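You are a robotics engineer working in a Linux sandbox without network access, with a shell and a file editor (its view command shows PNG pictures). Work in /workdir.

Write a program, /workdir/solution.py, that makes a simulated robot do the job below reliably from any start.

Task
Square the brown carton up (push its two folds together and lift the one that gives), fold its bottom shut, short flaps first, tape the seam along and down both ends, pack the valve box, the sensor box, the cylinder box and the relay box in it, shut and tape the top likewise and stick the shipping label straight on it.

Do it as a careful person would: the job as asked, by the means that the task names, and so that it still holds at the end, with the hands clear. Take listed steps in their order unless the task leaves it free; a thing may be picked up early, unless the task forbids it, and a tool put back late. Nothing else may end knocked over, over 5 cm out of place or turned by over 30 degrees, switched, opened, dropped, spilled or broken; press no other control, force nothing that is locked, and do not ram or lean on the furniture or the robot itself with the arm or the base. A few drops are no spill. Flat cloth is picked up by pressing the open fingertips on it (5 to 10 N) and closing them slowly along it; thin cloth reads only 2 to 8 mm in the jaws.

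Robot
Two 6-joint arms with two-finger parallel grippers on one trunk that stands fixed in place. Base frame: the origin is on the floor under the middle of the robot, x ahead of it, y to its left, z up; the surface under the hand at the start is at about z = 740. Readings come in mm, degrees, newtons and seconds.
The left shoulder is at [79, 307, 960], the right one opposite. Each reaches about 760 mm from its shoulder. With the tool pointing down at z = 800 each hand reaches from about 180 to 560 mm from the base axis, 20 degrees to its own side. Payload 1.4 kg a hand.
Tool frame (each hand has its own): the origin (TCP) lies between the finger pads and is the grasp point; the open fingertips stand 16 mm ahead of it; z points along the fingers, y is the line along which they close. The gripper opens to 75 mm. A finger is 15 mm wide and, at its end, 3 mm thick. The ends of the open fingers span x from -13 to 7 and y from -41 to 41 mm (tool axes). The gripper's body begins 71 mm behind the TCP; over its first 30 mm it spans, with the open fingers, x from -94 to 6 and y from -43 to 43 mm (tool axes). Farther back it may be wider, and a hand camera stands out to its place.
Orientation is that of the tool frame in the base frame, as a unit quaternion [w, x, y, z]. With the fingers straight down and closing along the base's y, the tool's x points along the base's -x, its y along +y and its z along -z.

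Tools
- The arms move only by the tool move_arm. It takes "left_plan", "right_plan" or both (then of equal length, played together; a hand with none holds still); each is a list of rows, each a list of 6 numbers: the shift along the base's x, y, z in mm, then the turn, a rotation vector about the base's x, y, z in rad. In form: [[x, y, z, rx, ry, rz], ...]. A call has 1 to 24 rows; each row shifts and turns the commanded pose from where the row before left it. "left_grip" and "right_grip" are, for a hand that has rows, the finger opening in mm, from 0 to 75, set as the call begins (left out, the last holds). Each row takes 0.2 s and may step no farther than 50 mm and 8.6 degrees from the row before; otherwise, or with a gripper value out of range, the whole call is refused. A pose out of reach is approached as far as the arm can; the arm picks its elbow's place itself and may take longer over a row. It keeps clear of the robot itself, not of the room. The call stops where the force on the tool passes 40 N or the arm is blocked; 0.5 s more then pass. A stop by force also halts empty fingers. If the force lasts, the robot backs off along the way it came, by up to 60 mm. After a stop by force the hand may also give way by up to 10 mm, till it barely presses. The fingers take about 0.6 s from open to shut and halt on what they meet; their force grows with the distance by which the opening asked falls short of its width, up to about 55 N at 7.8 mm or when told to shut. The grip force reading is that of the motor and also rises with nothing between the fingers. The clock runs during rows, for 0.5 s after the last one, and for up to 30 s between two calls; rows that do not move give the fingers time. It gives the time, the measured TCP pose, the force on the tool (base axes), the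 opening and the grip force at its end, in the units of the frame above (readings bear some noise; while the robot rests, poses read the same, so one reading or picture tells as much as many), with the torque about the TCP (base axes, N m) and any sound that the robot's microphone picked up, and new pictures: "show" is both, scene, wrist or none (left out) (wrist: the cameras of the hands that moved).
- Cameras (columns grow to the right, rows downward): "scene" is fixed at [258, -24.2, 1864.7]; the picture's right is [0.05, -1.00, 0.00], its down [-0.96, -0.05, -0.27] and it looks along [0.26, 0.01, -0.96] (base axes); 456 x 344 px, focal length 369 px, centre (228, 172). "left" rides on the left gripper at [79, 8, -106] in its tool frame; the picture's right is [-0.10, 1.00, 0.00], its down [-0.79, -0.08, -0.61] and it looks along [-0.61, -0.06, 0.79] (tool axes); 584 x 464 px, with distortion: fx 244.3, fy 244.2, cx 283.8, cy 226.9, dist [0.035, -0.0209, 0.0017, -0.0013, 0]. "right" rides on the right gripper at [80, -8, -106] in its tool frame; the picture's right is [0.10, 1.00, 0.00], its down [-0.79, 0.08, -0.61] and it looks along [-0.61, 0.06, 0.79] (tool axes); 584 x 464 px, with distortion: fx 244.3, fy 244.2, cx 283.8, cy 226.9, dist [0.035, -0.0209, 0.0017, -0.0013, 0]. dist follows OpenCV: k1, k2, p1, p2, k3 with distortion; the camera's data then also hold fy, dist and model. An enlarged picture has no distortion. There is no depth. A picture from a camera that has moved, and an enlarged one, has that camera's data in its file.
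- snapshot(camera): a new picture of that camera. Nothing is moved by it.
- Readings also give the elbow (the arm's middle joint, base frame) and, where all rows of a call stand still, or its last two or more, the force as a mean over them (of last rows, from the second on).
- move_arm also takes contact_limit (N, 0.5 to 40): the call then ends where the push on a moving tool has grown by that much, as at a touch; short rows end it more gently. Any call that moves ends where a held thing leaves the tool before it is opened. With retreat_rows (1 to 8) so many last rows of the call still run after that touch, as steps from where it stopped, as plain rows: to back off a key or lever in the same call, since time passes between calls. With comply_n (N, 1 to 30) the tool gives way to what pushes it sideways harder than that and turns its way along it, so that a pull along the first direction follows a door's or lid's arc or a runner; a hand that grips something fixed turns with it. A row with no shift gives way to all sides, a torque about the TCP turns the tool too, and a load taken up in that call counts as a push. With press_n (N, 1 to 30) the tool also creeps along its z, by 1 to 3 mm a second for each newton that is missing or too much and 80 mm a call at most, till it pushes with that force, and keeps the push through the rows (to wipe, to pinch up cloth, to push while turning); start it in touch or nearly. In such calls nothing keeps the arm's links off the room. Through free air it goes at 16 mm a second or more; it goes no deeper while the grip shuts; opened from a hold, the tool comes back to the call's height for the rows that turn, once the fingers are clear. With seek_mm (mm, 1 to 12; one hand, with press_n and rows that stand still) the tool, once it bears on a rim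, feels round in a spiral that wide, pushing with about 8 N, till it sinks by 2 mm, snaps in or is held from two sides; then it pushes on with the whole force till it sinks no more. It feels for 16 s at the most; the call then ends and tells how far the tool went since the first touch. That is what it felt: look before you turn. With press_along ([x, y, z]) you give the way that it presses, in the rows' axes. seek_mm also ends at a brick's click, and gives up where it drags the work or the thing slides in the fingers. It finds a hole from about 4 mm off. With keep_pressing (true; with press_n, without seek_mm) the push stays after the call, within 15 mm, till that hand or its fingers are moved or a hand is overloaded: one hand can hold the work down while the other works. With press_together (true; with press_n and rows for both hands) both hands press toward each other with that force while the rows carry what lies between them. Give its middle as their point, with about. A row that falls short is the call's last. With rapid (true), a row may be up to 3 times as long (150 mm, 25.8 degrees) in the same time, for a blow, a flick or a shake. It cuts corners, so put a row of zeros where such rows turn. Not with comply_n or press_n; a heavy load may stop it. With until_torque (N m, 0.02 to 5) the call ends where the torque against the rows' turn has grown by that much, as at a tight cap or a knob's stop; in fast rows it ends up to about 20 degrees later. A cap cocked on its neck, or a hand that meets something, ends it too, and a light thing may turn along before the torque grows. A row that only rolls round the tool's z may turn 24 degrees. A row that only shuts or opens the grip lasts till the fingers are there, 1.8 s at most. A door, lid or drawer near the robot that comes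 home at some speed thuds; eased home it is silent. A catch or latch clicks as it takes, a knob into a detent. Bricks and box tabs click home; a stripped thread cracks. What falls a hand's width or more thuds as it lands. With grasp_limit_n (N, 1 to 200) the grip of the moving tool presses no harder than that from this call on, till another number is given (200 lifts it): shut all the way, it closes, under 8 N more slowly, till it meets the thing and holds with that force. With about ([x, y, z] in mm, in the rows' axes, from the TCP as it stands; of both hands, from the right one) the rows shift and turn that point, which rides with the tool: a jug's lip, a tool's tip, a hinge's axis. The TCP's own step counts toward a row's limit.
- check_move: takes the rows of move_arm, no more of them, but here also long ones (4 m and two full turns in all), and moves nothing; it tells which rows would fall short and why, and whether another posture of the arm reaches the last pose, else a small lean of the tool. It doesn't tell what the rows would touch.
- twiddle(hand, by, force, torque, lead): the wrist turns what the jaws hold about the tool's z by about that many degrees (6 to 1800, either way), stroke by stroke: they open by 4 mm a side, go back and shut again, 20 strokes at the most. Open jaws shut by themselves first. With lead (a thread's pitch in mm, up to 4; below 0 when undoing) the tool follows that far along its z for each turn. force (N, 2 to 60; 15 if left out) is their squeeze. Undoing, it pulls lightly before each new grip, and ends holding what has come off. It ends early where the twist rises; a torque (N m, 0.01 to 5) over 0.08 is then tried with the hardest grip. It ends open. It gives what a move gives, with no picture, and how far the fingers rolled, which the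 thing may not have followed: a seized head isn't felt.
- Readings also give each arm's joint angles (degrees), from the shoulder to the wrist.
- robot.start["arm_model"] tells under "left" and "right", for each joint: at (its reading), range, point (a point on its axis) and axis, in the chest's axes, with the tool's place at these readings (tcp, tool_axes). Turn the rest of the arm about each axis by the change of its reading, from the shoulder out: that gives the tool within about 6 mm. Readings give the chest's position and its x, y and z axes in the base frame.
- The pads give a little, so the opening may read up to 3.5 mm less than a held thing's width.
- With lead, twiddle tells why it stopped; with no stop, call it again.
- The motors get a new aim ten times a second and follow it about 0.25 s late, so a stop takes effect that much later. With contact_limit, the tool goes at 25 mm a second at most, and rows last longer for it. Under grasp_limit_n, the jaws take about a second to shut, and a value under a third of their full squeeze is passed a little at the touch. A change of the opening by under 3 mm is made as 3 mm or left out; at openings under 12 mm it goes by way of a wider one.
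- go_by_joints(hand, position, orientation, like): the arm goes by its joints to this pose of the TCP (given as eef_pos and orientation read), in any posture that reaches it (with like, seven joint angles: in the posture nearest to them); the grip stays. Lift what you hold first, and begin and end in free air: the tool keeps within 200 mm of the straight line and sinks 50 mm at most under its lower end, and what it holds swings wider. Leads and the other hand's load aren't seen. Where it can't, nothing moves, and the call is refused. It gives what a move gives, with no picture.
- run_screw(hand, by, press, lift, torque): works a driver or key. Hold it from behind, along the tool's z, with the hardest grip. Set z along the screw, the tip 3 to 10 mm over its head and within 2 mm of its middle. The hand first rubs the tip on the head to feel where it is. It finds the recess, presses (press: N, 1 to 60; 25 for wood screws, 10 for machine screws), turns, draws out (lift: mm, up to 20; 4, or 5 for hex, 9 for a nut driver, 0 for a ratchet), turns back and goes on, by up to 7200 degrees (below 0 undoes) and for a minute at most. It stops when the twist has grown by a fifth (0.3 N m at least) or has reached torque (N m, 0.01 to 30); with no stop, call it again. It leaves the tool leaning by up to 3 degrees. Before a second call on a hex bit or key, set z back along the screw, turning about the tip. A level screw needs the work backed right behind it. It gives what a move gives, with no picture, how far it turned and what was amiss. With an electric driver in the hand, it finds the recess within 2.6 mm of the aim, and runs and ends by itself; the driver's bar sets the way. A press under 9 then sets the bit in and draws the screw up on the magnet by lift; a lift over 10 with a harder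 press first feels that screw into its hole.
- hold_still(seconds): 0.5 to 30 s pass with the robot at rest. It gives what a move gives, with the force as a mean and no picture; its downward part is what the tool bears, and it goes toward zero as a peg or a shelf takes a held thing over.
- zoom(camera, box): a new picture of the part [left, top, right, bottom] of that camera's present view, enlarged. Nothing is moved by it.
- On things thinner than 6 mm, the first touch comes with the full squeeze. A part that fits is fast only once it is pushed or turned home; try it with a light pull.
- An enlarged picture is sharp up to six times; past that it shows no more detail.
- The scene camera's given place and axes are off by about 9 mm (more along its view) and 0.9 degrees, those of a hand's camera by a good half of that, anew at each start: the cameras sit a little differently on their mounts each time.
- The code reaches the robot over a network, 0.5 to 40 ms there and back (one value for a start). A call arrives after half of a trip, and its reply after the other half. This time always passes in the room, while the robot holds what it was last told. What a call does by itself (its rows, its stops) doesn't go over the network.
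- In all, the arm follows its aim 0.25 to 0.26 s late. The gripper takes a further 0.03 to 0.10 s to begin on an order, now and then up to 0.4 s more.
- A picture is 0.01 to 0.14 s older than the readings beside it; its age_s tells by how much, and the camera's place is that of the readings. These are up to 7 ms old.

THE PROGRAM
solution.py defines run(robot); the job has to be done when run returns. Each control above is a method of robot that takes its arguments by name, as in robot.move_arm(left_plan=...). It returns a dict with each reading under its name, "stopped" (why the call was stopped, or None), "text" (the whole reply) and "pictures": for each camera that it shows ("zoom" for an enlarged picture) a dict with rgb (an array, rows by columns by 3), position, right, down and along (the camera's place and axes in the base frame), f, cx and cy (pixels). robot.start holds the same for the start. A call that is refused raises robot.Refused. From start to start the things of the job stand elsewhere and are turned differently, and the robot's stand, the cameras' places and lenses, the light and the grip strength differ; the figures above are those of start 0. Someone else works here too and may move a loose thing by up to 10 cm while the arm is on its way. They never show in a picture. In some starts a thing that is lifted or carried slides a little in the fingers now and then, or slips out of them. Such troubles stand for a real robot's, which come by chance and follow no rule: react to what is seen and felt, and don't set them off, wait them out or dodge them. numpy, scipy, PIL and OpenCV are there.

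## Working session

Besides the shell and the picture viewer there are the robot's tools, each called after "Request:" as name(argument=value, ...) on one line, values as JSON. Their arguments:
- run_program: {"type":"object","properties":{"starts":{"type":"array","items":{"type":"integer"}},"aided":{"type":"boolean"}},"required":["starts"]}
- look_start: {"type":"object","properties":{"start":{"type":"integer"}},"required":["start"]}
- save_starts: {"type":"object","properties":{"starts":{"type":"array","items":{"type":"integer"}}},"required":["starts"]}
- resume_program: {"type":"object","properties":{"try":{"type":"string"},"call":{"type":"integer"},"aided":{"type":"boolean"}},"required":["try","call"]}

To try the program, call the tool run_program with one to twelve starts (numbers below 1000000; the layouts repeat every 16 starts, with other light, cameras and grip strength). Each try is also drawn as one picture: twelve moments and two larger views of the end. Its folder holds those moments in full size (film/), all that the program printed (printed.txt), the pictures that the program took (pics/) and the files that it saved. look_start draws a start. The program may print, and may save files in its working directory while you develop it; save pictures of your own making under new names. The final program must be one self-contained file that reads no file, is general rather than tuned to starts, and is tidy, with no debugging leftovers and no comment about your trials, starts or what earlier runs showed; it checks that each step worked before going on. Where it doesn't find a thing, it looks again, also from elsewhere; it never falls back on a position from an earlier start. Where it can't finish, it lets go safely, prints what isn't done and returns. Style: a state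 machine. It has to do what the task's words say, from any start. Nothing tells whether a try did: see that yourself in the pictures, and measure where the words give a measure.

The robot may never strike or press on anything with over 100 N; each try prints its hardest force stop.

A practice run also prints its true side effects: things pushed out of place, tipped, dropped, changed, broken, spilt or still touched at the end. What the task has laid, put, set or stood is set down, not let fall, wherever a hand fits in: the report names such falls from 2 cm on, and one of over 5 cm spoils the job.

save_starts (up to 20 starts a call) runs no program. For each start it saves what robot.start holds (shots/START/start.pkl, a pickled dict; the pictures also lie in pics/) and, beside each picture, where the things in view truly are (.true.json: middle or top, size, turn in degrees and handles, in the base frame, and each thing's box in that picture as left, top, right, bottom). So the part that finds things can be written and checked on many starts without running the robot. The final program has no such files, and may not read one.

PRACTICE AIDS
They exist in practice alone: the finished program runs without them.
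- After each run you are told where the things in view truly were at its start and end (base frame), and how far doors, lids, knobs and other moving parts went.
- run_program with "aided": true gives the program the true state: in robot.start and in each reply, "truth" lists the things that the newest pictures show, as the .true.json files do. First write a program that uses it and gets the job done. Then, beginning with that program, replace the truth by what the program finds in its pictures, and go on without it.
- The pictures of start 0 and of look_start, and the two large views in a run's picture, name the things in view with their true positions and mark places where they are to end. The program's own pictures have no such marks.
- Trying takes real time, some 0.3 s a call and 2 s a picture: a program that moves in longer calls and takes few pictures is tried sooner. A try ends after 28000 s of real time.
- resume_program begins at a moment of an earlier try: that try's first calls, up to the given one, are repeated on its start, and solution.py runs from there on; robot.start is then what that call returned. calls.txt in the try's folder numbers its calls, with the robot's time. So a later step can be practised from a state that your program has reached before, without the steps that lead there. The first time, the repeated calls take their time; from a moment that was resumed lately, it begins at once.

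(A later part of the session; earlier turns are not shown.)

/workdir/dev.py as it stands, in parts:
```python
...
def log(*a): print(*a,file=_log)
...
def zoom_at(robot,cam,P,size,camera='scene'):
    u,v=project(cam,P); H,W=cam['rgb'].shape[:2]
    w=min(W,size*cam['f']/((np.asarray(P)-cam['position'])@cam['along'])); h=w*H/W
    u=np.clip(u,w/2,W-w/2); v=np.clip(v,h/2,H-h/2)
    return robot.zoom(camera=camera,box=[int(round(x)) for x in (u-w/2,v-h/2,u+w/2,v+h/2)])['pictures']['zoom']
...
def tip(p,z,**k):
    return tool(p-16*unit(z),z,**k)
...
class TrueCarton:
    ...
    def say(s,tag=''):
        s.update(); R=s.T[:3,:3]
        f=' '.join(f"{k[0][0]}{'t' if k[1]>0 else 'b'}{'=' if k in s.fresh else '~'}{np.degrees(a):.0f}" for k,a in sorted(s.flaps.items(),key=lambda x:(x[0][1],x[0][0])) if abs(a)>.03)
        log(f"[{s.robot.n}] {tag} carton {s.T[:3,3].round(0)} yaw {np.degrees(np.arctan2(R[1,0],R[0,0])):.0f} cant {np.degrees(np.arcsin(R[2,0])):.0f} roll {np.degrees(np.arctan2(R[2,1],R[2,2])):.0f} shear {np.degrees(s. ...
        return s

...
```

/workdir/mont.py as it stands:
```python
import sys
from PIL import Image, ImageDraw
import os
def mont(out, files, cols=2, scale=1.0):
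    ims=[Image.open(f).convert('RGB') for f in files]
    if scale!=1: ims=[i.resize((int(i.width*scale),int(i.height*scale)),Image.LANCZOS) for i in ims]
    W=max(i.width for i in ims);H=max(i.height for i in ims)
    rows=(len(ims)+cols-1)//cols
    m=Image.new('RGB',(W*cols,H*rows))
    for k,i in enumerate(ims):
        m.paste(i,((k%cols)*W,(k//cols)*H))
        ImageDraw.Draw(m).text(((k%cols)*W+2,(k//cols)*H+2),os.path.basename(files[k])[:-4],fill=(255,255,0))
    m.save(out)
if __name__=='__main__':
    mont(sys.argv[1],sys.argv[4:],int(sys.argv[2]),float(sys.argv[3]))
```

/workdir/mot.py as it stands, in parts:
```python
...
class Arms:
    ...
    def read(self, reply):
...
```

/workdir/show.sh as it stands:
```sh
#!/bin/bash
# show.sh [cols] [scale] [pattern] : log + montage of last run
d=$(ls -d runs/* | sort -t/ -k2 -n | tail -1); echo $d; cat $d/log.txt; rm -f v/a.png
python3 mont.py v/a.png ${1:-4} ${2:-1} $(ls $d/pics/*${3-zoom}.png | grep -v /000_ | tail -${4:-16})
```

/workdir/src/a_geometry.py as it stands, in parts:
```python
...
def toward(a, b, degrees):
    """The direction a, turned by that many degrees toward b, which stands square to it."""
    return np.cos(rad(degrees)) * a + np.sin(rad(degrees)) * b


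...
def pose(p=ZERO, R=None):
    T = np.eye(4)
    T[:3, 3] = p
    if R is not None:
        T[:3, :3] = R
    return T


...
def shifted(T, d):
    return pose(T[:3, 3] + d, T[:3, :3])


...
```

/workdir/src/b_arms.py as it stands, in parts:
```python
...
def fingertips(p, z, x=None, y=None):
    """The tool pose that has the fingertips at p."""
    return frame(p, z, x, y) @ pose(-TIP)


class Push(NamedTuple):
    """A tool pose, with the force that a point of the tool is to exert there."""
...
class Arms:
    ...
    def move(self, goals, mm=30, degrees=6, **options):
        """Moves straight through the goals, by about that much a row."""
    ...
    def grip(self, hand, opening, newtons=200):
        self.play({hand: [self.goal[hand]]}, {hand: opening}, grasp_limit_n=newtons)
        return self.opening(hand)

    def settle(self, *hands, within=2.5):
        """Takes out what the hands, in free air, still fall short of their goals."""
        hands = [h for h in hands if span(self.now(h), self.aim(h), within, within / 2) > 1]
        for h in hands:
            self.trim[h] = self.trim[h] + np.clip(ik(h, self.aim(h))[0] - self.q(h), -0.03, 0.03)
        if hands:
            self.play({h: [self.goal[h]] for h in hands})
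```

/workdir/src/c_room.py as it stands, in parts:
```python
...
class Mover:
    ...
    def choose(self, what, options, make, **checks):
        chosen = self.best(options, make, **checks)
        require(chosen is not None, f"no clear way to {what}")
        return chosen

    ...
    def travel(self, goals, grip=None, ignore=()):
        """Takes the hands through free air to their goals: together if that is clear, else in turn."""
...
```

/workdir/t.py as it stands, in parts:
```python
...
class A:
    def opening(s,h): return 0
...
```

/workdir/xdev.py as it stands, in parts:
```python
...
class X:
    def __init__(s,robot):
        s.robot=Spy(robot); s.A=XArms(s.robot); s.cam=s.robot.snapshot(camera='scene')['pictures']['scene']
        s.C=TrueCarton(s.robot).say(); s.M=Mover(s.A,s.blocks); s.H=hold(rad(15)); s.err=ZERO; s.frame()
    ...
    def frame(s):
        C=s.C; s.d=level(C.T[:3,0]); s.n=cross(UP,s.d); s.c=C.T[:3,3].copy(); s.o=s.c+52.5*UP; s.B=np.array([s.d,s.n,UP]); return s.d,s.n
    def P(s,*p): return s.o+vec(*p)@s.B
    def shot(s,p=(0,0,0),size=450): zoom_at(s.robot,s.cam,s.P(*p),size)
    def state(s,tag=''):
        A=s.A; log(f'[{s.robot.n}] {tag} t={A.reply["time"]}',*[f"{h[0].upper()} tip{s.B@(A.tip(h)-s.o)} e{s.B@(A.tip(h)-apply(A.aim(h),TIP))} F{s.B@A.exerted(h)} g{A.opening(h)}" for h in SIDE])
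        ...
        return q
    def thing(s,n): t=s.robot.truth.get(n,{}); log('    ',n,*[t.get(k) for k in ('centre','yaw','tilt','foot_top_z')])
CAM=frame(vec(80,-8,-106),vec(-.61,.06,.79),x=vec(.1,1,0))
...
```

View /workdir/v/a.png

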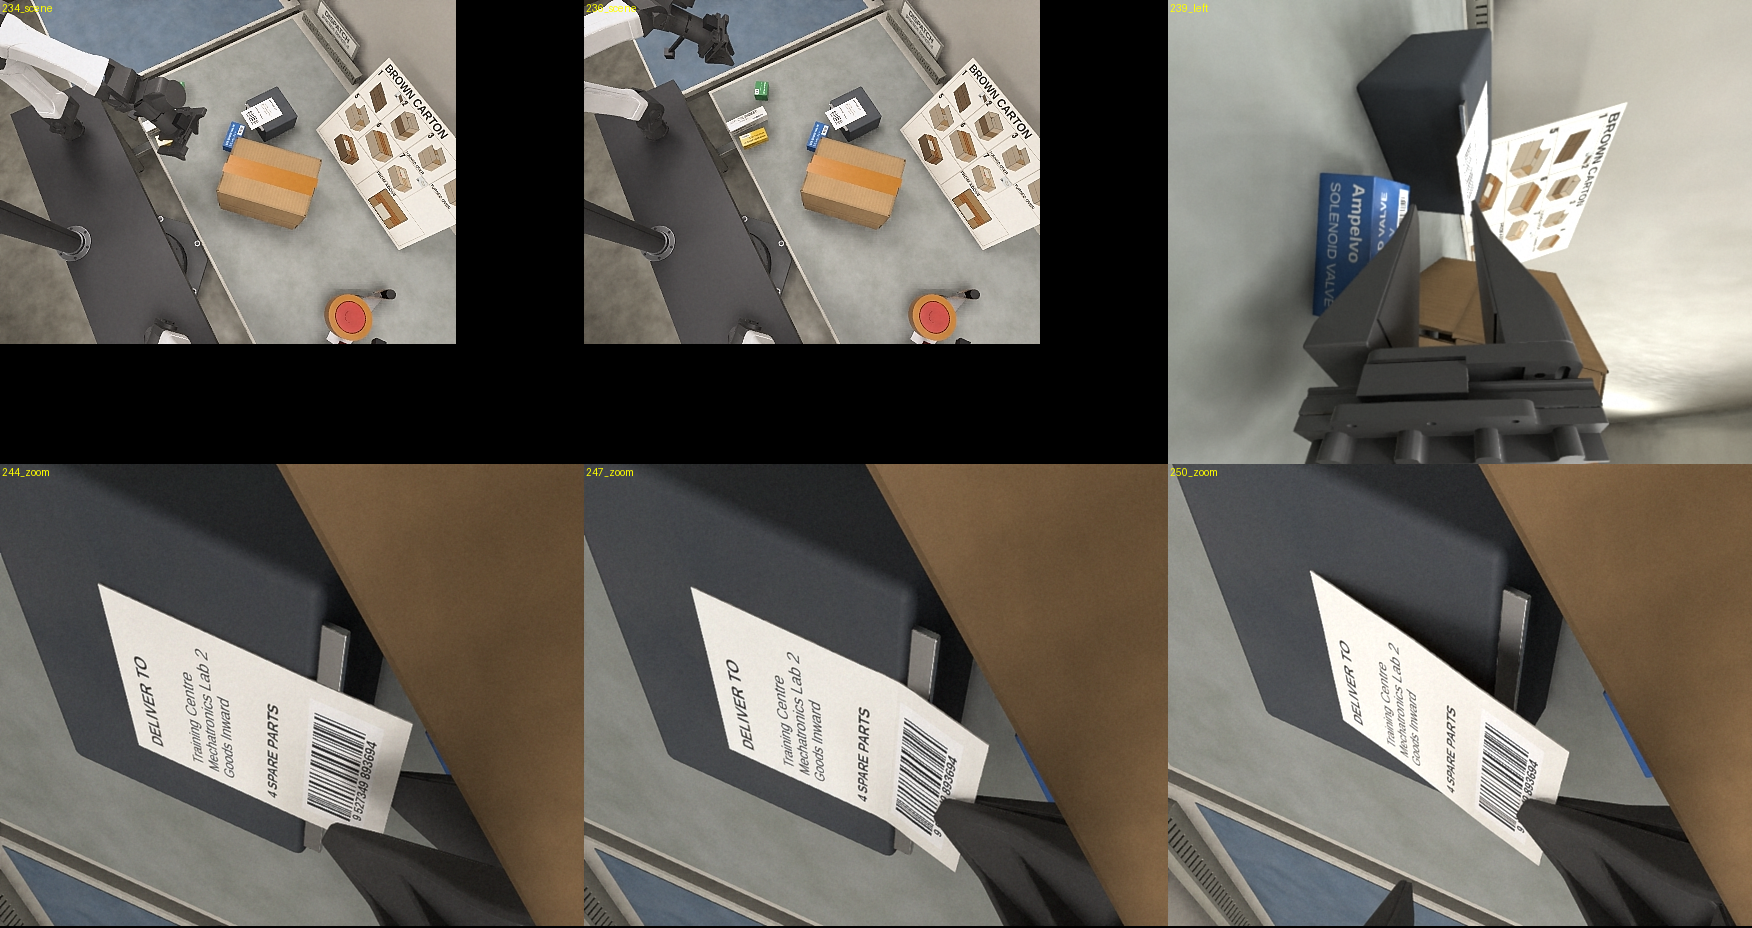

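```bash
cd /workdir && cat > solution.py <<'E'
import sys; sys.path.insert(0,'/workdir')
from xdev import *
def run(robot):
    x=X(robot); A,M,C=x.A,x.M,x.C; d,n=x.frame(); T=x.robot.truth
    def lab():
        for k,t in T.items():
            if 'label' in k and 'feeder' not in k: log('   ',x.robot.n,x.B@(vec(*t['centre'])-x.o),t['yaw'],t['tilt'],t['foot_top_z'],A.opening('left'))
    def put(inc,sk,s,z=0,ds=0):
        h=rz(rad(sk))@-d; return frame(x.P(36+ds,42,z),toward(h,-UP,inc),y=s*UP)@pose(vec(3,0,0)-TIP)
    o=15,-15,1; G=A.aim('left')
    A.move({'right':shifted(A.aim('right'),vec(0,-80,60))})
    R=lambda s,h,F=0,k=42: Push(fingertips(x.P(s,k,h),toward(-UP,d,20)-.3*n,x=n),-F*UP)
    M.travel({'right':R(-80,40).pose},{'right':0}); C.say(); d,n=x.frame()
    def z(p=None,size=230):
        p=A.tip('left')+30*A.now('left')[:3,2]; zoom_at(x.robot,x.robot.snapshot(camera='right')['pictures']['right'],p,size,'right'); lab()
    A.move({'left':shifted(G,vec(-15,0,60))},mm=8); lab(); x.robot.snapshot(camera='left')
    M.travel({'left':put(*o,z=90)}); A.settle('left'); z(); x.robot.snapshot(camera='left')
    for h in (40,20,6): A.move({'left':put(*o,z=h)},mm=8); x.state(h); z()
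    A.move({'right':[R(-30,25),R(-30,3),R(-30,3,7)]},mm=15); x.state('press'); z()
    A.grip('left',12); z()
    A.move({'left':put(*o,z=8,ds=30)},mm=6); x.state(); z()
    A.move({'left':put(*o,z=50,ds=100)},mm=15); x.state(); lab(); x.robot.snapshot(camera='left')
    A.move({'right':[R(-30,20),R(5,20),R(5,3),R(5,3,7),R(5,20),R(40,20),R(40,3),R(40,3,7),R(40,30),R(-100,60)]},mm=15); lab(); x.shot(size=300); x.robot.snapshot(camera='left'); C.say()
E
```

```text
(no output)
```

Request:
resume_program(try="050_start5", call=201, aided=true)

```text
start 5: the program crashed; ended at 263 s after 2 calls; force stops 0; side effects: pk label is still touched; picture: runs/051_start5/film.png
truly, at the start (base frame, mm): brown carton middle [420.0, -105.0, 742.0], turned -90.0 degrees; valve box middle [462.0, 112.0, 758.0], turned 30.0 degrees; brown carton inside top [375.0, -105.0, 818.0], turned -90.0 degrees; sensor box middle [295.0, 196.0, 754.0], turned 174.0 degrees; cylinder box middle [303.0, 260.0, 756.0], turned 0.0 degrees; relay box middle [389.0, 335.0, 757.0], turned -121.0 degrees; shipping label middle [565.0, 110.0, 815.0], turned -90.0 degrees; brown carton left bottom flap middle [335.0, -70.0, 748.0], turned to 0.0 degrees (shut 90.0, open 0.0); brown carton front bottom flap middle [331.0, -105.0, 742.0], turned to 0.0 degrees (shut 90.0, open 0.0); brown carton left wall middle [420.0, -70.0, 748.0], turned to 2.0 degrees (shut 90.0, open 0.0); brown carton back bottom flap middle [331.0, -255.0, 751.0], turned to 0.0 degrees (shut 90.0, open 0.0); brown carton left top flap middle [505.0, -70.0, 748.0], turned to 0.0 degrees (shut 90.0, open 0.0); brown carton front top flap middle [509.0, -105.0, 742.0], turned to 0.0 degrees (shut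 90.0, open 0.0); brown carton back wall middle [420.0, -255.0, 751.0], turned to 178.0 degrees (shut 90.0, open 0.0); label feeder middle [596.0, 110.0, 777.0], turned -90.0 degrees; brown carton back top flap middle [509.0, -255.0, 751.0], turned to 0.0 degrees (shut 90.0, open 0.0)
truly, at the end (base frame, mm): brown carton middle [407.0, -164.0, 866.0], turned -45.0 degrees; valve box middle [468.0, 103.0, 758.0], turned 42.0 degrees; brown carton inside top [461.0, -109.0, 911.0], turned -45.0 degrees; sensor box middle [295.0, 196.0, 754.0], turned 174.0 degrees; cylinder box middle [303.0, 260.0, 756.0], turned 0.0 degrees; relay box middle [389.0, 335.0, 757.0], turned -121.0 degrees; shipping label middle [560.0, 114.0, 828.0], turned -90.0 degrees; brown carton back bottom flap middle [492.0, -86.0, 917.0], turned to 90.3 degrees (shut 90.0, open 0.0); brown carton left bottom flap middle [409.0, -60.0, 908.0], turned to 98.5 degrees (shut 90.0, open 0.0); label feeder middle [596.0, 110.0, 777.0], turned -90.0 degrees; brown carton back wall middle [519.0, -59.0, 866.0], turned to 92.5 degrees (shut 90.0, open 0.0); brown carton left wall middle [383.0, -33.0, 866.0], turned to 87.5 degrees (shut 90.0, open 0.0); brown carton front bottom flap middle [434.0, -136.0, 917.0], turned to 90.5 degrees (shut 90.0, open 0.0); brown carton right bottom flap middle [516.0, -162.0, 912.0], turned to 92.4 degrees (shut 90.0, open 0.0); brown carton back top flap middle [519.0, -59.0, 778.0], turned to 0.1 degrees (shut 90.0, open 0.0); brown carton left top flap middle [384.0, -33.0, 782.0], turned to 0.9 degrees (shut 90.0, open 0.0)
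truly, parts that move: brown carton left bottom flap turns from 90 (shut) to 0 (open) degrees: 0 at the start, 0 to 98.9 on the way, 98.5 at the end; brown carton front bottom flap turns from 90 (shut) to 0 (open) degrees: 0 at the start, 0 to 90.5 on the way, 90.5 at the end; brown carton left wall turns from 90 (shut) to 0 (open) degrees: 2 at the start, 2 to 87.5 on the way, 87.5 at the end; brown carton back bottom flap turns from 90 (shut) to 0 (open) degrees: 0 at the start, 0 to 90.3 on the way, 90.3 at the end; brown carton left top flap turns from 90 (shut) to 0 (open) degrees: 0 at the start, 0 to 0.9 on the way, 0.9 at the end; brown carton front top flap turns from 90 (shut) to 0 (open) degrees: 0 at the start, 0 to 1.3 on the way, 1.3 at the end; brown carton back wall turns from 90 (shut) to 0 (open) degrees: 178 at the start, 92.5 to 178 on the way, 92.5 at the end; brown carton back top flap turns from 90 (shut) to 0 (open) degrees: 0 at the start, 0 to 0.1 on the way, 0.1 at the end
Traceback (most recent call last):
  File "solution.py", line 13, in run
    M.travel({'right':R(-80,40).pose},{'right':0}); C.say(); d,n=x.frame()
    ~~~~~~~~^^^^^^^^^^^^^^^^^^^^^^^^^^^^^^^^^^^^^^
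  File "/workdir/src/c_room.py", line 146, in travel
    require(all(ik(h, T)[1] > -0.02 for h, T in goals.items()), "a hand's goal is out of reach")
    ~~~~~~~^^^^^^^^^^^^^^^^^^^^^^^^^^^^^^^^^^^^^^^^^^^^^^^^^^^^^^^^^^^^^^^^^^^^^^^^^^^^^^^^^^^^^
  File "/workdir/src/a_geometry.py", line 22, in require
    raise Trouble(complaint)
a_geometry.Trouble: a hand's goal is out of reach
```

```bash
cd /workdir && ./show.sh 4 0.8 zoom 16 | cut -c1-250;  python3 mont.py v/a.png 4 .8 $(ls runs/051_start5/pics/*.png | grep -v /000_ | grep -E "left|zoom" | tail -12)
```

```text
runs/051_start5
resumed 0.8000000000000256 /workdir/runs/050_start5/aims.pkl
[1]  carton [462. -94. 866.] yaw 135 cant 0 roll 180 shear 88 bb=90 fb=90 lb=99 rb=92
```

View /workdir/v/a.png

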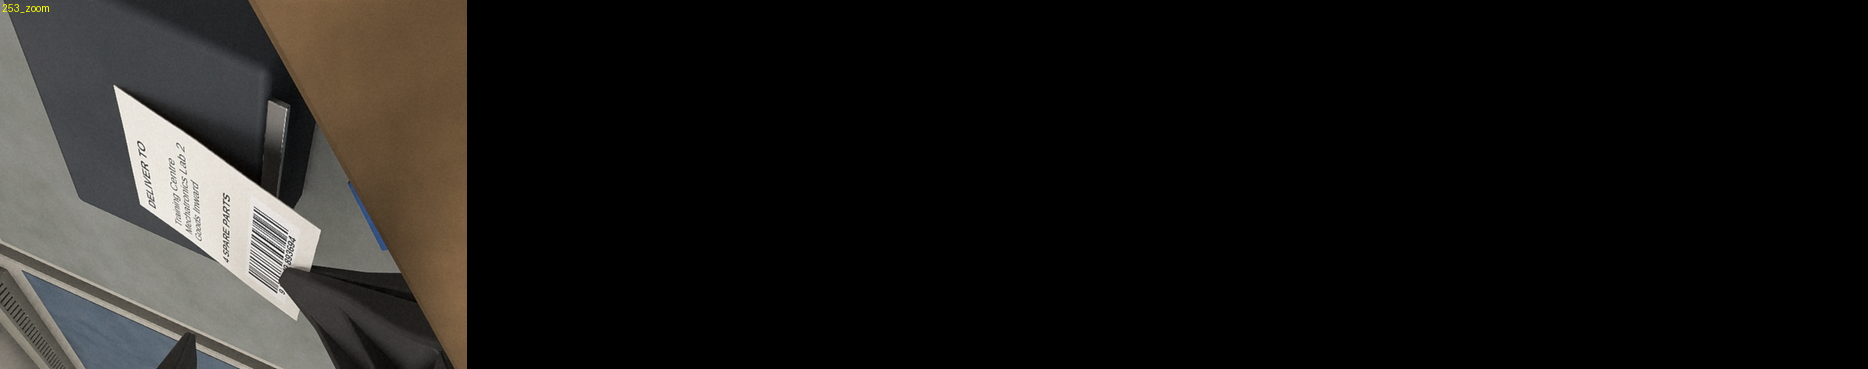

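```bash
cd /workdir && python3 - <<'E'
s=open('solution.py').read()
s=s.replace("""    A.move({'right':shifted(A.aim('right'),vec(0,-80,60))})
    R=lambda s,h,F=0,k=42: Push(fingertips(x.P(s,k,h),toward(-UP,d,20)-.3*n,x=n),-F*UP)
""","""    R0=lambda s,h,F,a,az,r: Push(fingertips(x.P(s,42,h),toward(-UP,toward(d,n,az),a),x=toward(d,n,r)),-F*UP)
    oo=M.choose('p',[(0,a,az,r) for a in (25,35,45) for az in (0,-30,-60) for r in (90,135,180)],lambda *o:{'right':[R0(s,h,0,*o) for s,h in ((-100,60),(-30,0),(40,0),(40,30))]},touch=('carton',)); log(oo)
    R=lambda s,h,F=0: R0(s,h,F,*oo)
""")
open('solution.py','w').write(s)
E
```

```text
(no output)
```

Request:
resume_program(try="050_start5", call=201, aided=true)

```text
start 5: the program ran to its end; ended at 287 s after 33 calls; force stops 0; side effects: none; picture: runs/052_start5/film.png
truly, at the start (base frame, mm): brown carton middle [420.0, -105.0, 742.0], turned -90.0 degrees; valve box middle [462.0, 112.0, 758.0], turned 30.0 degrees; brown carton inside top [375.0, -105.0, 818.0], turned -90.0 degrees; sensor box middle [295.0, 196.0, 754.0], turned 174.0 degrees; cylinder box middle [303.0, 260.0, 756.0], turned 0.0 degrees; relay box middle [389.0, 335.0, 757.0], turned -121.0 degrees; shipping label middle [565.0, 110.0, 815.0], turned -90.0 degrees; brown carton left bottom flap middle [335.0, -70.0, 748.0], turned to 0.0 degrees (shut 90.0, open 0.0); brown carton front bottom flap middle [331.0, -105.0, 742.0], turned to 0.0 degrees (shut 90.0, open 0.0); brown carton left wall middle [420.0, -70.0, 748.0], turned to 2.0 degrees (shut 90.0, open 0.0); brown carton back bottom flap middle [331.0, -255.0, 751.0], turned to 0.0 degrees (shut 90.0, open 0.0); brown carton left top flap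 middle [505.0, -70.0, 748.0], turned to 0.0 degrees (shut 90.0, open 0.0); brown carton front top flap middle [509.0, -105.0, 742.0], turned to 0.0 degrees (shut 90.0, open 0.0); brown carton back wall middle [420.0, -255.0, 751.0], turned to 178.0 degrees (shut 90.0, open 0.0); label feeder middle [596.0, 110.0, 777.0], turned -90.0 degrees; brown carton back top flap middle [509.0, -255.0, 751.0], turned to 0.0 degrees (shut 90.0, open 0.0)
truly, at the end (base frame, mm): brown carton middle [407.0, -146.0, 866.0], turned -45.0 degrees; valve box middle [468.0, 103.0, 758.0], turned 42.0 degrees; brown carton inside top [461.0, -91.0, 911.0], turned -45.0 degrees; sensor box middle [295.0, 196.0, 754.0], turned 174.0 degrees; cylinder box middle [303.0, 260.0, 756.0], turned 0.0 degrees; relay box middle [389.0, 335.0, 757.0], turned -121.0 degrees; shipping label middle [429.0, -128.0, 920.0], turned -136.0 degrees; brown carton right bottom flap middle [516.0, -145.0, 912.0], turned to 92.4 degrees (shut 90.0, open 0.0); brown carton left bottom flap middle [410.0, -42.0, 907.0], turned to 98.9 degrees (shut 90.0, open 0.0); brown carton left wall middle [384.0, -14.0, 866.0], turned to 87.5 degrees (shut 90.0, open 0.0); brown carton front bottom flap middle [434.0, -119.0, 917.0], turned to 90.5 degrees (shut 90.0, open 0.0); brown carton right wall middle [542.0, -173.0, 866.0], turned to 87.5 degrees (shut 90.0, open 0.0); brown carton back bottom flap middle [493.0, -69.0, 917.0], turned to 90.2 degrees (shut 90.0, open 0.0); brown carton left top flap middle [385.0, -15.0, 782.0], turned to 0.9 degrees (shut 90.0, open 0.0); brown carton back wall middle [520.0, -42.0, 866.0], turned to 92.5 degrees (shut 90.0, open 0.0); brown carton right top flap middle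 [542.0, -173.0, 782.0], turned to -0.0 degrees (shut 90.0, open 0.0)
truly, parts that move: brown carton left bottom flap turns from 90 (shut) to 0 (open) degrees: 0 at the start, 0 to 98.9 on the way, 98.9 at the end; brown carton front bottom flap turns from 90 (shut) to 0 (open) degrees: 0 at the start, 0 to 90.5 on the way, 90.5 at the end; brown carton left wall turns from 90 (shut) to 0 (open) degrees: 2 at the start, 2 to 87.5 on the way, 87.5 at the end; brown carton back bottom flap turns from 90 (shut) to 0 (open) degrees: 0 at the start, 0 to 90.3 on the way, 90.2 at the end; brown carton left top flap turns from 90 (shut) to 0 (open) degrees: 0 at the start, 0 to 0.9 on the way, 0.9 at the end; brown carton front top flap turns from 90 (shut) to 0 (open) degrees: 0 at the start, 0 to 1.3 on the way, 0.2 at the end; brown carton back wall turns from 90 (shut) to 0 (open) degrees: 178 at the start, 92.5 to 178 on the way, 92.5 at the end; brown carton back top flap turns from 90 (shut) to 0 (open) degrees: 0 at the start, 0 to 0.1 on the way, 0.1 at the end
```

```bash
cd /workdir && ./show.sh 4 0.8 zoom 16 | cut -c1-250;  python3 mont.py v/a.png 4 .8 $(ls runs/052_start5/pics/*.png | grep -v /000_ | grep -E "left|zoom" | tail -12)
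```

```text
runs/052_start5
resumed 0.9000000000000199 /workdir/runs/050_start5/aims.pkl
[1]  carton [462. -94. 866.] yaw 135 cant 0 roll 180 shear 88 bb=90 fb=90 lb=99 rb=92
[25, -60, 135]
[2]  carton [462. -94. 866.] yaw 135 cant 0 roll 180 shear 88 bb=90 fb=90 lb=99 rb=92
    3 [  91.9 -200.9  -40.8] -90.0 26 [857.0, 899.0] 0.2
    8 [ 3.  47.2 74.2] -136.0 26 [971.0, 1015.0] 0.2
[10] 40 t=271.2 L tip[35.8 43.  35.9] e[ 0.6  3.9 -4.1] F[-0.  -0.5  0.1] g0.2 R tip[-77.2  41.9  39.6] e[ 2.8 -0.1 -0.4] F[0.1 1.1 2. ] g0.0
    12 [ 3.  47.2 19.2] -136.0 23 [919.0, 958.0] 0.2
[13] 20 t=272.3 L tip[35.2 43.1 15. ] e[ 0.  4. -5.] F[ 1.6 -0.6  0.6] g0.2 R tip[-77.2  41.9  39.6] e[ 2.8 -0.1 -0.4] F[0.1 1.1 2. ] g0.0
    15 [-0.5 47.9  9.2] -136.0 10 [919.0, 937.0] 0.2
[16] 6 t=273.3 L tip[34.1 43.2  6.9] e[-1.2  4.1  0.9] F[ 0.6 -0.5 -0.2] g0.2 R tip[-77.2  41.9  39.6] e[ 2.8 -0.1 -0.4] F[0.1 1.1 2. ] g0.0
    18 [-2.  47.9  5.2] -136.0 3 [919.0, 930.0] 0.2
[19] press t=275.4 L tip[34.1 43.2  6.8] e[-1.1  4.1  0.8] F[ 0.6 -0.5 -0.2] g0.2 R tip[-29.1  44.7   2.2] e[ 0.9  2.7 -0.8] F[ 0.1  0.2 -6. ] g0.0
    21 [-2.  47.9  5.2] -136.0 2 [919.0, 930.0] 0.2
    24 [-2.7 47.1  7.2] -136.0 0 [918.0, 933.0] 12.0
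[25]  t=278.2 L tip[63.7 40.9  9.7] e[-1.5  1.8  1.7] F[ 1.8 -0.4 -0. ] g12.2 R tip[-28.6  44.1   1.8] e[ 1.4  2.1 -1.2] F[ 0.1  0.5 -5.5] g0.0
    27 [-1.3 47.2  1.2] -136.0 0 [918.0, 921.0] 12.2
[28]  t=279.9 L tip[134.3  38.6  48.9] e[-1.  -0.5 -1.1] F[ 4.9 -0.3  0.8] g12.2 R tip[-28.7  44.    2.5] e[ 1.3  2.  -0.5] F[ 0.1  0.4 -5.7] g0.0
    28 [-1.3 47.2  1.2] -136.0 0 [918.0, 921.0] 12.2
    31 [-1.3 47.2  1.2] -136.0 0 [918.0, 921.0] 12.2
[33]  carton [463. -94. 866.] yaw 135 cant -0 roll -180 shear 88 bb=90 fb=90 lb=99 rb=92
```

View /workdir/v/a.png

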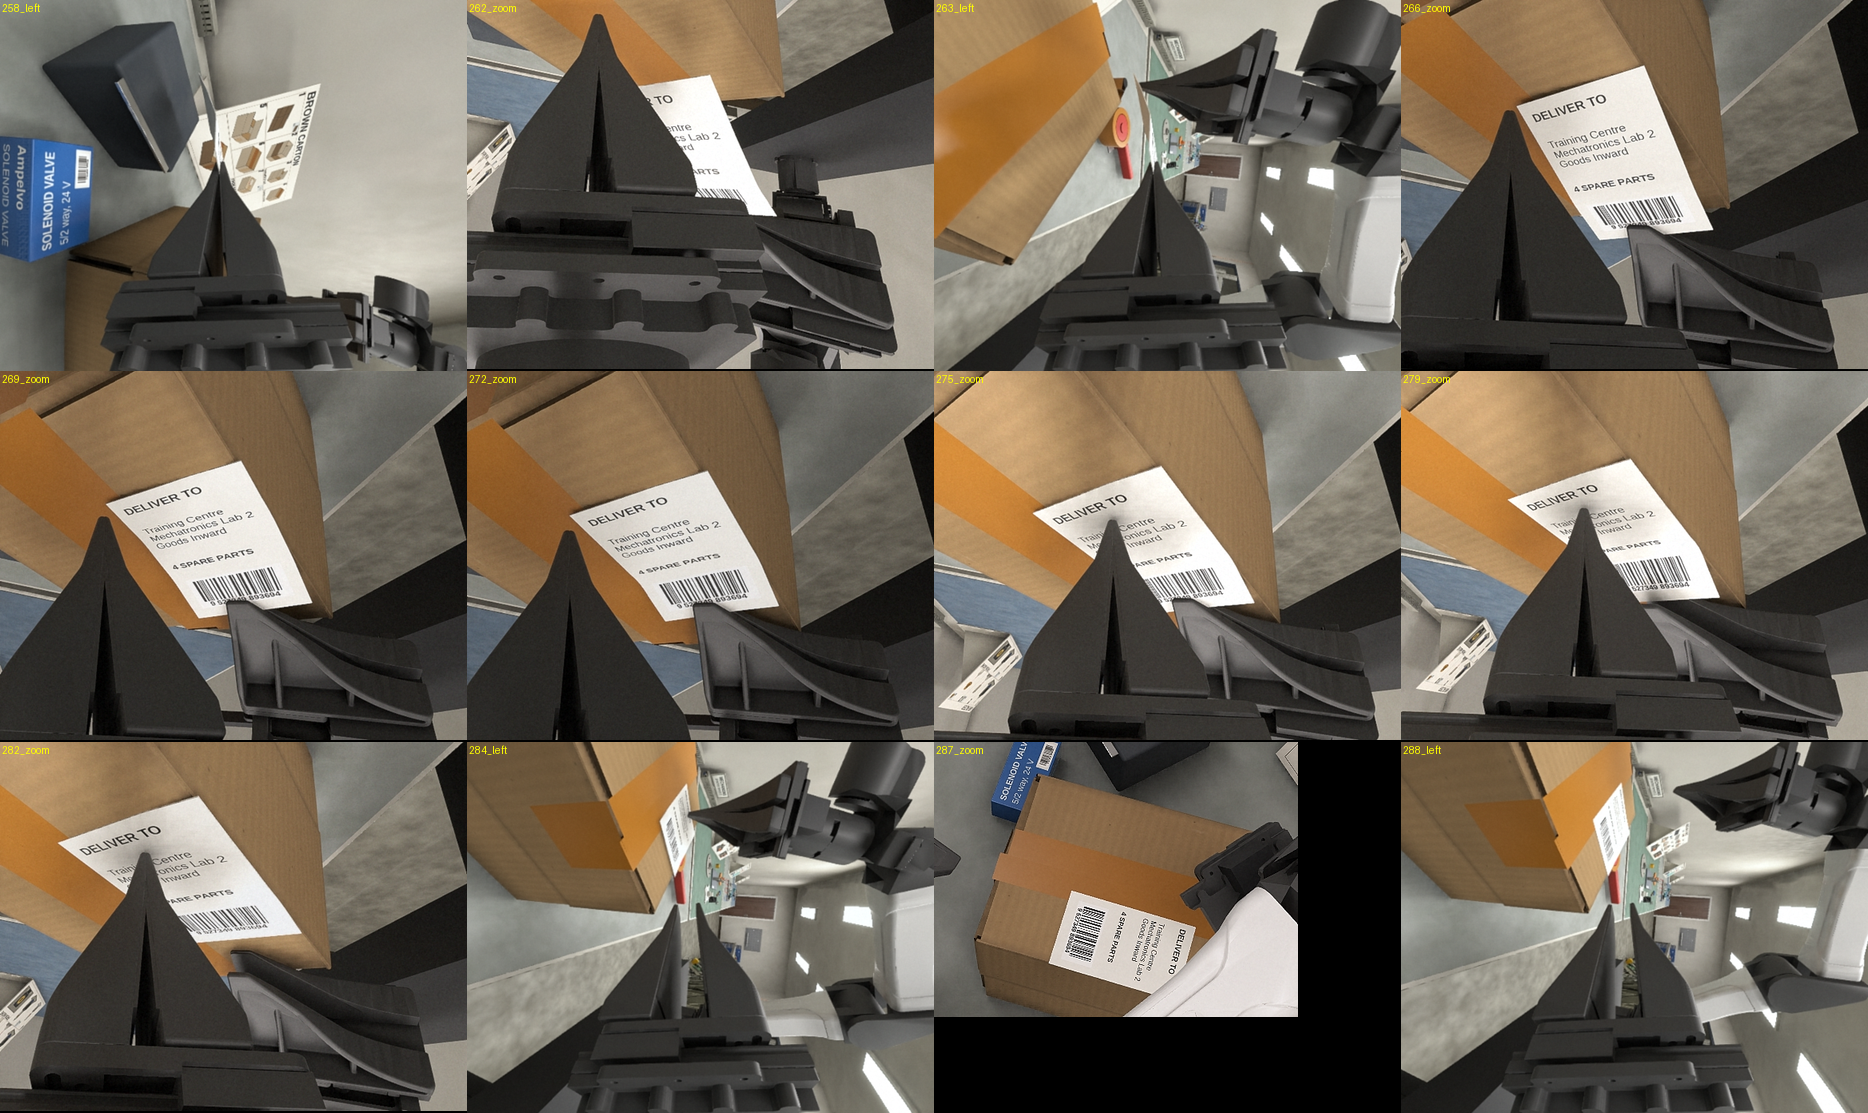

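```bash
cd /workdir; grep -l "touch" runs/0{1,2}*/solution.py runs/044*/solution.py; for r in 040 043 044; do echo "== $r"; cat runs/${r}_start5/solution.py | tail -n +3; echo "-- log"; tail -22 runs/${r}_start5/log.txt | cut -c1-190; done
```

```text
== 040
def run(robot):
    g=GunTest(robot); A,M,C=g.A,g.M,g.C
    A.move({'left':shifted(A.aim['left'],30*UP+40*g.d),'right':shifted(A.aim['right'],20*UP+30*g.n)})
    G=pose(vec(469,-496,769),rz(np.radians(10))); T=G@g.H
    T=pose(T[:3,3]-vec(0,0,4),rz(np.radians(14))@T[:3,:3])
    if ik('right',T)[1]<0: T=pose(T[:3,3],rz(np.radians(-28))@T[:3,:3])
    M.travel('right',shifted(T,vec(0,0,90)),70)
    A.move({'right':T},mm=20); A.grip('right',0); state(A)
    A.move({'right':shifted(T,vec(0,0,120))},mm=25); g.held()
    M.travel('left',g.left((60,0,70),45),56); A.settle({'left':g.left((60,0,70),45)},1)
    A.move({'left':g.left((60,0,35),45,(0,0,-5))},mm=10); C.say('touch')
    A.move({'left':g.left((60,0,2),45,(0,0,-16))},mm=10,grip={'left':30}); C.say('held')
    M.travel('right',g.cmd((-165,0,-30),50)); g.rep('near'); g.shot()
    g.robot.snapshot(camera='left'); g.robot.snapshot(camera='right')
-- log
resumed 0.6999999999998252 /workdir/runs/039_start5/aims.pkl
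[1]  carton [439. -84. 866.] yaw 126 cant -0 roll 180 shear 87 bb=50 fb=48 lb=99 rb=92 bt=2
[6]  t=153.5 L p[ 455.2  -15.2 1018.7] e[ 2.8 -3.9 -2.9] F[ 3.8 -2.8  1.1] g0.0 R p[ 414.4 -526.2  768. ] e[ 3.5 -2.7  7. ] F[ 1.  -0.5  1.4] g21.9
[10] touch carton [438. -84. 866.] yaw 126 cant -0 roll 180 shear 87 bb=66 fb=63 lb=99 rb=92
[11] held carton [438. -85. 866.] yaw 126 cant 0 roll -180 shear 87 bb=90 fb=90 lb=99 rb=92
[13] near carton [438. -85. 866.] yaw 126 cant -0 roll -180 shear 87 bb=90 fb=90 lb=99 rb=92
     roller [-160.6    5.9  -38.7] F [-1.1 -1.5 -0.5] th 51.0 gunerr [ 2.4 -7.5  2.8] Ltip [73.2  2.4 -1.3] LF [ -4.2  -0.1 -19.2]
== 043
def run(robot):
    g=GunTest(robot); A,M,C=g.A,g.M,g.C; g.held()
    go=lambda *a: g_go(g,*a)
    go((-155,0,-55),95,(0,0,0))
    g.err=true_roller(g)-apply(A.now['right']@inv(g.H),ROLLER); log(g.B@g.err)
    q,f=go((-140,0,-55),95,(0,0,0))
    q,f=go((-126,0,-55),95,(4,f[1],f[2])); g.shot((-110,0,0),300)
    for z in (-45,-35,-25,-15,-5):
        q,f=go((q[0],0,z),95,(4,f[1],f[2]))
    w=q[0]
    for a in (30,60,90):
        a=rad(a); q,f=go((w+13*(1-np.cos(a)),0,13*np.sin(a)),90,(4*np.cos(a)+2*np.sin(a),0,-4*np.sin(a)+2*np.cos(a)))
    for s in (-95,-75,-55):
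        q,f=go((s,0,q[2]),85,(f[0],f[1],-5))
    g.shot((-70,0,0),300); g.robot.snapshot(camera='right')
    for s in (-35,-15):
        log(M.slack({'right':[gun_pose(g.P(s,0,12),g.d,rad(85))@g.H]},gap=22,ignore=('carton',)))
        q,f=go((s,0,q[2]),85,(f[0],f[1],-5))
    A.move({'left':g.left((70,0,10),45)},mm=8); C.say('left off')
    A.move({'left':g.left((120,0,60),45)},mm=20); C.say('left off'); g.shot((0,0,0),400)
-- log
   [6] move_arm: heard: rip
[6] to [-121.6    0.   -45. ] 95 [ 4.  -1.3  0.9] read [-121.2   -1.3  -49.6] F [3.7 0.3 2.6] true [-126.     1.1  -51.3] carton [-0. -0.  0.] [90, 90]
[7] to [-121.2    0.   -35. ] 95 [4.  0.3 2.6] read [-121.3   -1.7  -35.5] F [3.9 1.4 3.5] true [-126.3    0.8  -36.6] carton [-0. -0.  0.] [90, 90]
[8] to [-121.3    0.   -25. ] 95 [4.  1.4 3.5] read [-121.3   -1.   -25.2] F [4.  2.  3.9] true [-126.8    3.9  -26.8] carton [-0. -0.  0.] [90, 90]
   [9] move_arm: heard: rip
[9] to [-121.3    0.   -15. ] 95 [4.  2.  3.9] read [-120.9    0.6  -15.5] F [4.1 2.2 4.1] true [-125.1    3.7  -16.3] carton [-0. -0.  0.] [90, 90]
[10] to [-120.9    0.    -5. ] 95 [4.  2.2 4.1] read [-121.     0.8   -5.1] F [4.2 2.2 4. ] true [-126.5    5.7   -6.7] carton [-0. -0.  0.] [90, 90]
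   [11] move_arm: heard: rip
[11] to [-119.3    0.     6.5] 90 [ 4.5  0.  -0.3] read [-117.     0.3    4.4] F [4.4 0.5 0.4] true [-123.     2.9    4.1] carton [-0. -0.  0.] [90, 90]
[12] to [-114.5    0.    11.3] 90 [ 3.7  0.  -2.5] read [-116.6    1.7    4.2] F [ 3.9  1.6 -0.3] true [-122.4    3.8    3.8] carton [-0. -0.  0.] [90, 90]
[13] to [-108.    0.   13.] 90 [ 2.  0. -4.] read [-117.7    1.7    3.6] F [ 2.6  1.5 -1.5] true [-122.     2.8    3.5] carton [-0. -0.  0.] [90, 90]
[14] to [-95.    0.    3.6] 85 [ 2.6  1.5 -5. ] read [-115.6    6.4    1.5] F [ 4.1 -0.6 -5.7] true [-122.3    7.5    3.4] carton [-0. -0.  0.] [90, 90]
[15] to [-75.    0.    1.5] 85 [ 4.1 -0.6 -5. ] read [-111.7    1.5    2.5] F [ 6.6 -1.9 -5.1] true [-120.     5.9    4.6] carton [-0. -0.  0.] [90, 90]
   [16] move_arm: heard: rip
[16] to [-55.    0.    2.5] 85 [ 6.6 -1.9 -5. ] read [18.  -5.5 13.1] F [ 1.2  2.  -3.2] true [11.8 -4.1 11.5] carton [ 0. -0.  0.] [91, 90]
68.587724844653
   [19] move_arm: heard: rip
[19] to [-35.    0.   13.1] 85 [ 1.2  2.  -5. ] read [-1.5  8.3 11.2] F [-1.1  1.  -6. ] true [-2.3 10.7 11.4] carton [ 0. -0.  0.] [90, 90]
49.07051406500918
[20] to [-15.    0.   11.2] 85 [-1.1  1.  -5. ] read [-13.8   4.8  11. ] F [-1.  -0.7 -6.4] true [-14.2   6.5  11.7] carton [ 0. -0.  0.] [90, 90]
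[21] left off carton [438. -85. 866.] yaw 126 cant -0 roll 180 shear 88 bb=90 fb=90 lb=99 rb=92
[22] left off carton [438. -85. 866.] yaw 126 cant -0 roll 180 shear 88 bb=90 fb=90 lb=99 rb=92
== 044
def run(robot):
    g=GunTest(robot); A,M,C=g.A,g.M,g.C; g.held()
    go=lambda *a: g_go(g,*a)
    M.travel('left',tool(vec(300,400,900),vec(-.1,-.1,-1),x=vec(-.3,1,0)))
    g.err=true_roller(g)-apply(A.now['right']@inv(g.H),ROLLER); log(g.B@g.err)
    q,f=g_now(g)
    for s,th in ((0,80),(20,70),(45,60),(70,50),(90,40),(105,35)):
        q,f=go((s,0,q[2]),th,(max(f[0],2.5),f[1],-5))
    q,f=go((118,0,9),35,(1,f[1],-4))
    q,f=go((126,0,0),35,(-1,0,-3))
    for z in (-12,-24,-36,-48,-56):
        q,f=go((126,0,z),35,(-2,f[1],f[2]))
    g.shot((110,0,0),300); g.robot.snapshot(camera='left')
    for th in (45,55,65,75):
        q,f=go((126+max(0,th-49)*.45,0,-56),th,(-1,0,-2))
        if 'snap' in A.reply['text']: break
    g.robot.snapshot(camera='left')
    q,f=go((170,0,-56),th,(0,0,0)); g.robot.snapshot(camera='left')
    q,f=go((170,0,40),th,(0,0,0)); g.robot.snapshot(camera='left')
    q,f=go((-190,60,100),th,(0,0,0)); g.robot.snapshot(camera='left'); g.shot()
-- log
   [4] move_arm: heard: rip
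[4] to [20.   0.  11.9] 70 [ 2.5 -0.6 -5. ] read [55.8 -0.5 10.6] F [-0.4 -3.2 -7.2] true [50.5 -0.3 12.6] carton [ 0. -0. -0.] [90, 90]
   [5] move_arm: heard: rip
[5] to [45.   0.  10.6] 60 [ 2.5 -3.2 -5. ] read [ 93.6 -15.3   9.5] F [-0.6 -3.5 -5.2] true [ 88.9 -17.5  12.8] carton [ 0. -0. -0.] [90, 90]
[6] to [70.   0.   9.5] 50 [ 2.5 -3.5 -5. ] read [130.9 -15.2 -14.8] F [-0.6 -1.5 -1.1] true [129.9 -19.3 -11.1] carton [ 0. -0. -0.] [90, 90]
[7] to [ 90.    0.  -14.8] 40 [ 2.5 -1.5 -5. ] read [144.4 -15.2 -44.9] F [-0.5 -0.7 -0.2] true [145.4 -23.7 -38.1] carton [ 0. -0.  0.] [90, 90]
[8] to [105.    0.  -44.9] 35 [ 2.5 -0.7 -5. ] read [154.2 -13.2 -75.6] F [-0.5 -1.1  0.3] true [156.7 -22.6 -68.8] carton [ 0. -0.  0.] [90, 90]
[9] to [118.   0.   9.] 35 [ 1.  -1.1 -4. ] read [149.6 -10.5 -30.7] F [0.5 0.9 1.1] true [147.6 -24.6 -27. ] carton [ 0. -0.  0.] [90, 90]
[10] to [126.   0.   0.] 35 [-1.  0. -3.] read [127.1   2.7 -17.5] F [-0.   0.5  0.1] true [126.3 -11.5 -12.7] carton [-1. -0. -0.] [90, 90]
[11] to [126.   0. -12.] 35 [-2.   0.5  0.1] read [110.2   8.   -2.1] F [-0.5  0.4 -0.2] true [110.4  -7.7   4. ] carton [-11.   2.   0.] [90, 90]
[12] to [126.   0. -24.] 35 [-2.   0.4 -0.2] read [109.    8.6 -11.4] F [-0.6  0.2 -0.8] true [110.2  -6.3  -5. ] carton [-16.   2.   0.] [90, 90]
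[13] to [126.   0. -36.] 35 [-2.   0.2 -0.8] read [109.4   8.4 -27.2] F [-0.8 -0.  -1.5] true [111.   -6.8 -21. ] carton [-16.   2.   0.] [90, 90]
[14] to [126.   0. -48.] 35 [-2.  -0.  -1.5] read [110.2  10.3 -41.8] F [-0.9 -0.7 -1.6] true [110.9  -4.1 -35.2] carton [-16.   2.   0.] [90, 90]
[15] to [126.   0. -56.] 35 [-2.  -0.7 -1.6] read [114.6   6.3 -51.4] F [-1.3 -1.  -1.8] true [115.7  -8.3 -45.3] carton [-16.   2.   0.] [90, 90]
[18] to [126.   0. -56.] 45 [-1.  0. -2.] read [120.8   6.  -66.8] F [-0.4 -0.2 -1.3] true [119.6  -5.8 -65.4] carton [-16.   2.   0.] [90, 90]
[19] to [128.7   0.  -56. ] 55 [-1.  0. -2.] read [117.8  11.7 -68.1] F [-0.3 -0.6 -1.1] true [115.2   2.5 -68.3] carton [-16.   2.   0.] [90, 90]
[20] to [133.2   0.  -56. ] 65 [-1.  0. -2.] read [124.9   9.7 -68.1] F [-0.2 -0.1 -1.6] true [118.7   1.8 -70.3] carton [-20.   2.   0.] [90, 90]
   [21] move_arm: heard: snap
[21] to [137.7   0.  -56. ] 75 [-1.  0. -2.] read [126.6  10.4 -68.2] F [ 0.   0.  -1.2] true [121.9   4.5 -74.2] carton [-37.   2.  -0.] [90, 90]
[23] to [170.   0. -56.] 75 [0. 0. 0.] read [166.4   8.8 -62.1] F [-0.  -0.9 -0.3] true [159.1   4.2 -68.4] carton [-37.   2.  -0.] [90, 90]
[25] to [170.   0.  40.] 75 [0. 0. 0.] read [170.3   2.5  33. ] F [0.2 0.9 1.1] true [162.2  -0.8  25.6] carton [-37.   2.  -0.] [90, 90]
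[28] to [-190.   60.  100.] 75 [0. 0. 0.] read [-185.    63.8   96.5] F [ 0.  -0.7 -0.3] true [-179.2   60.5   91.8] carton [-37.   2.  -0.] [90, 90]
```

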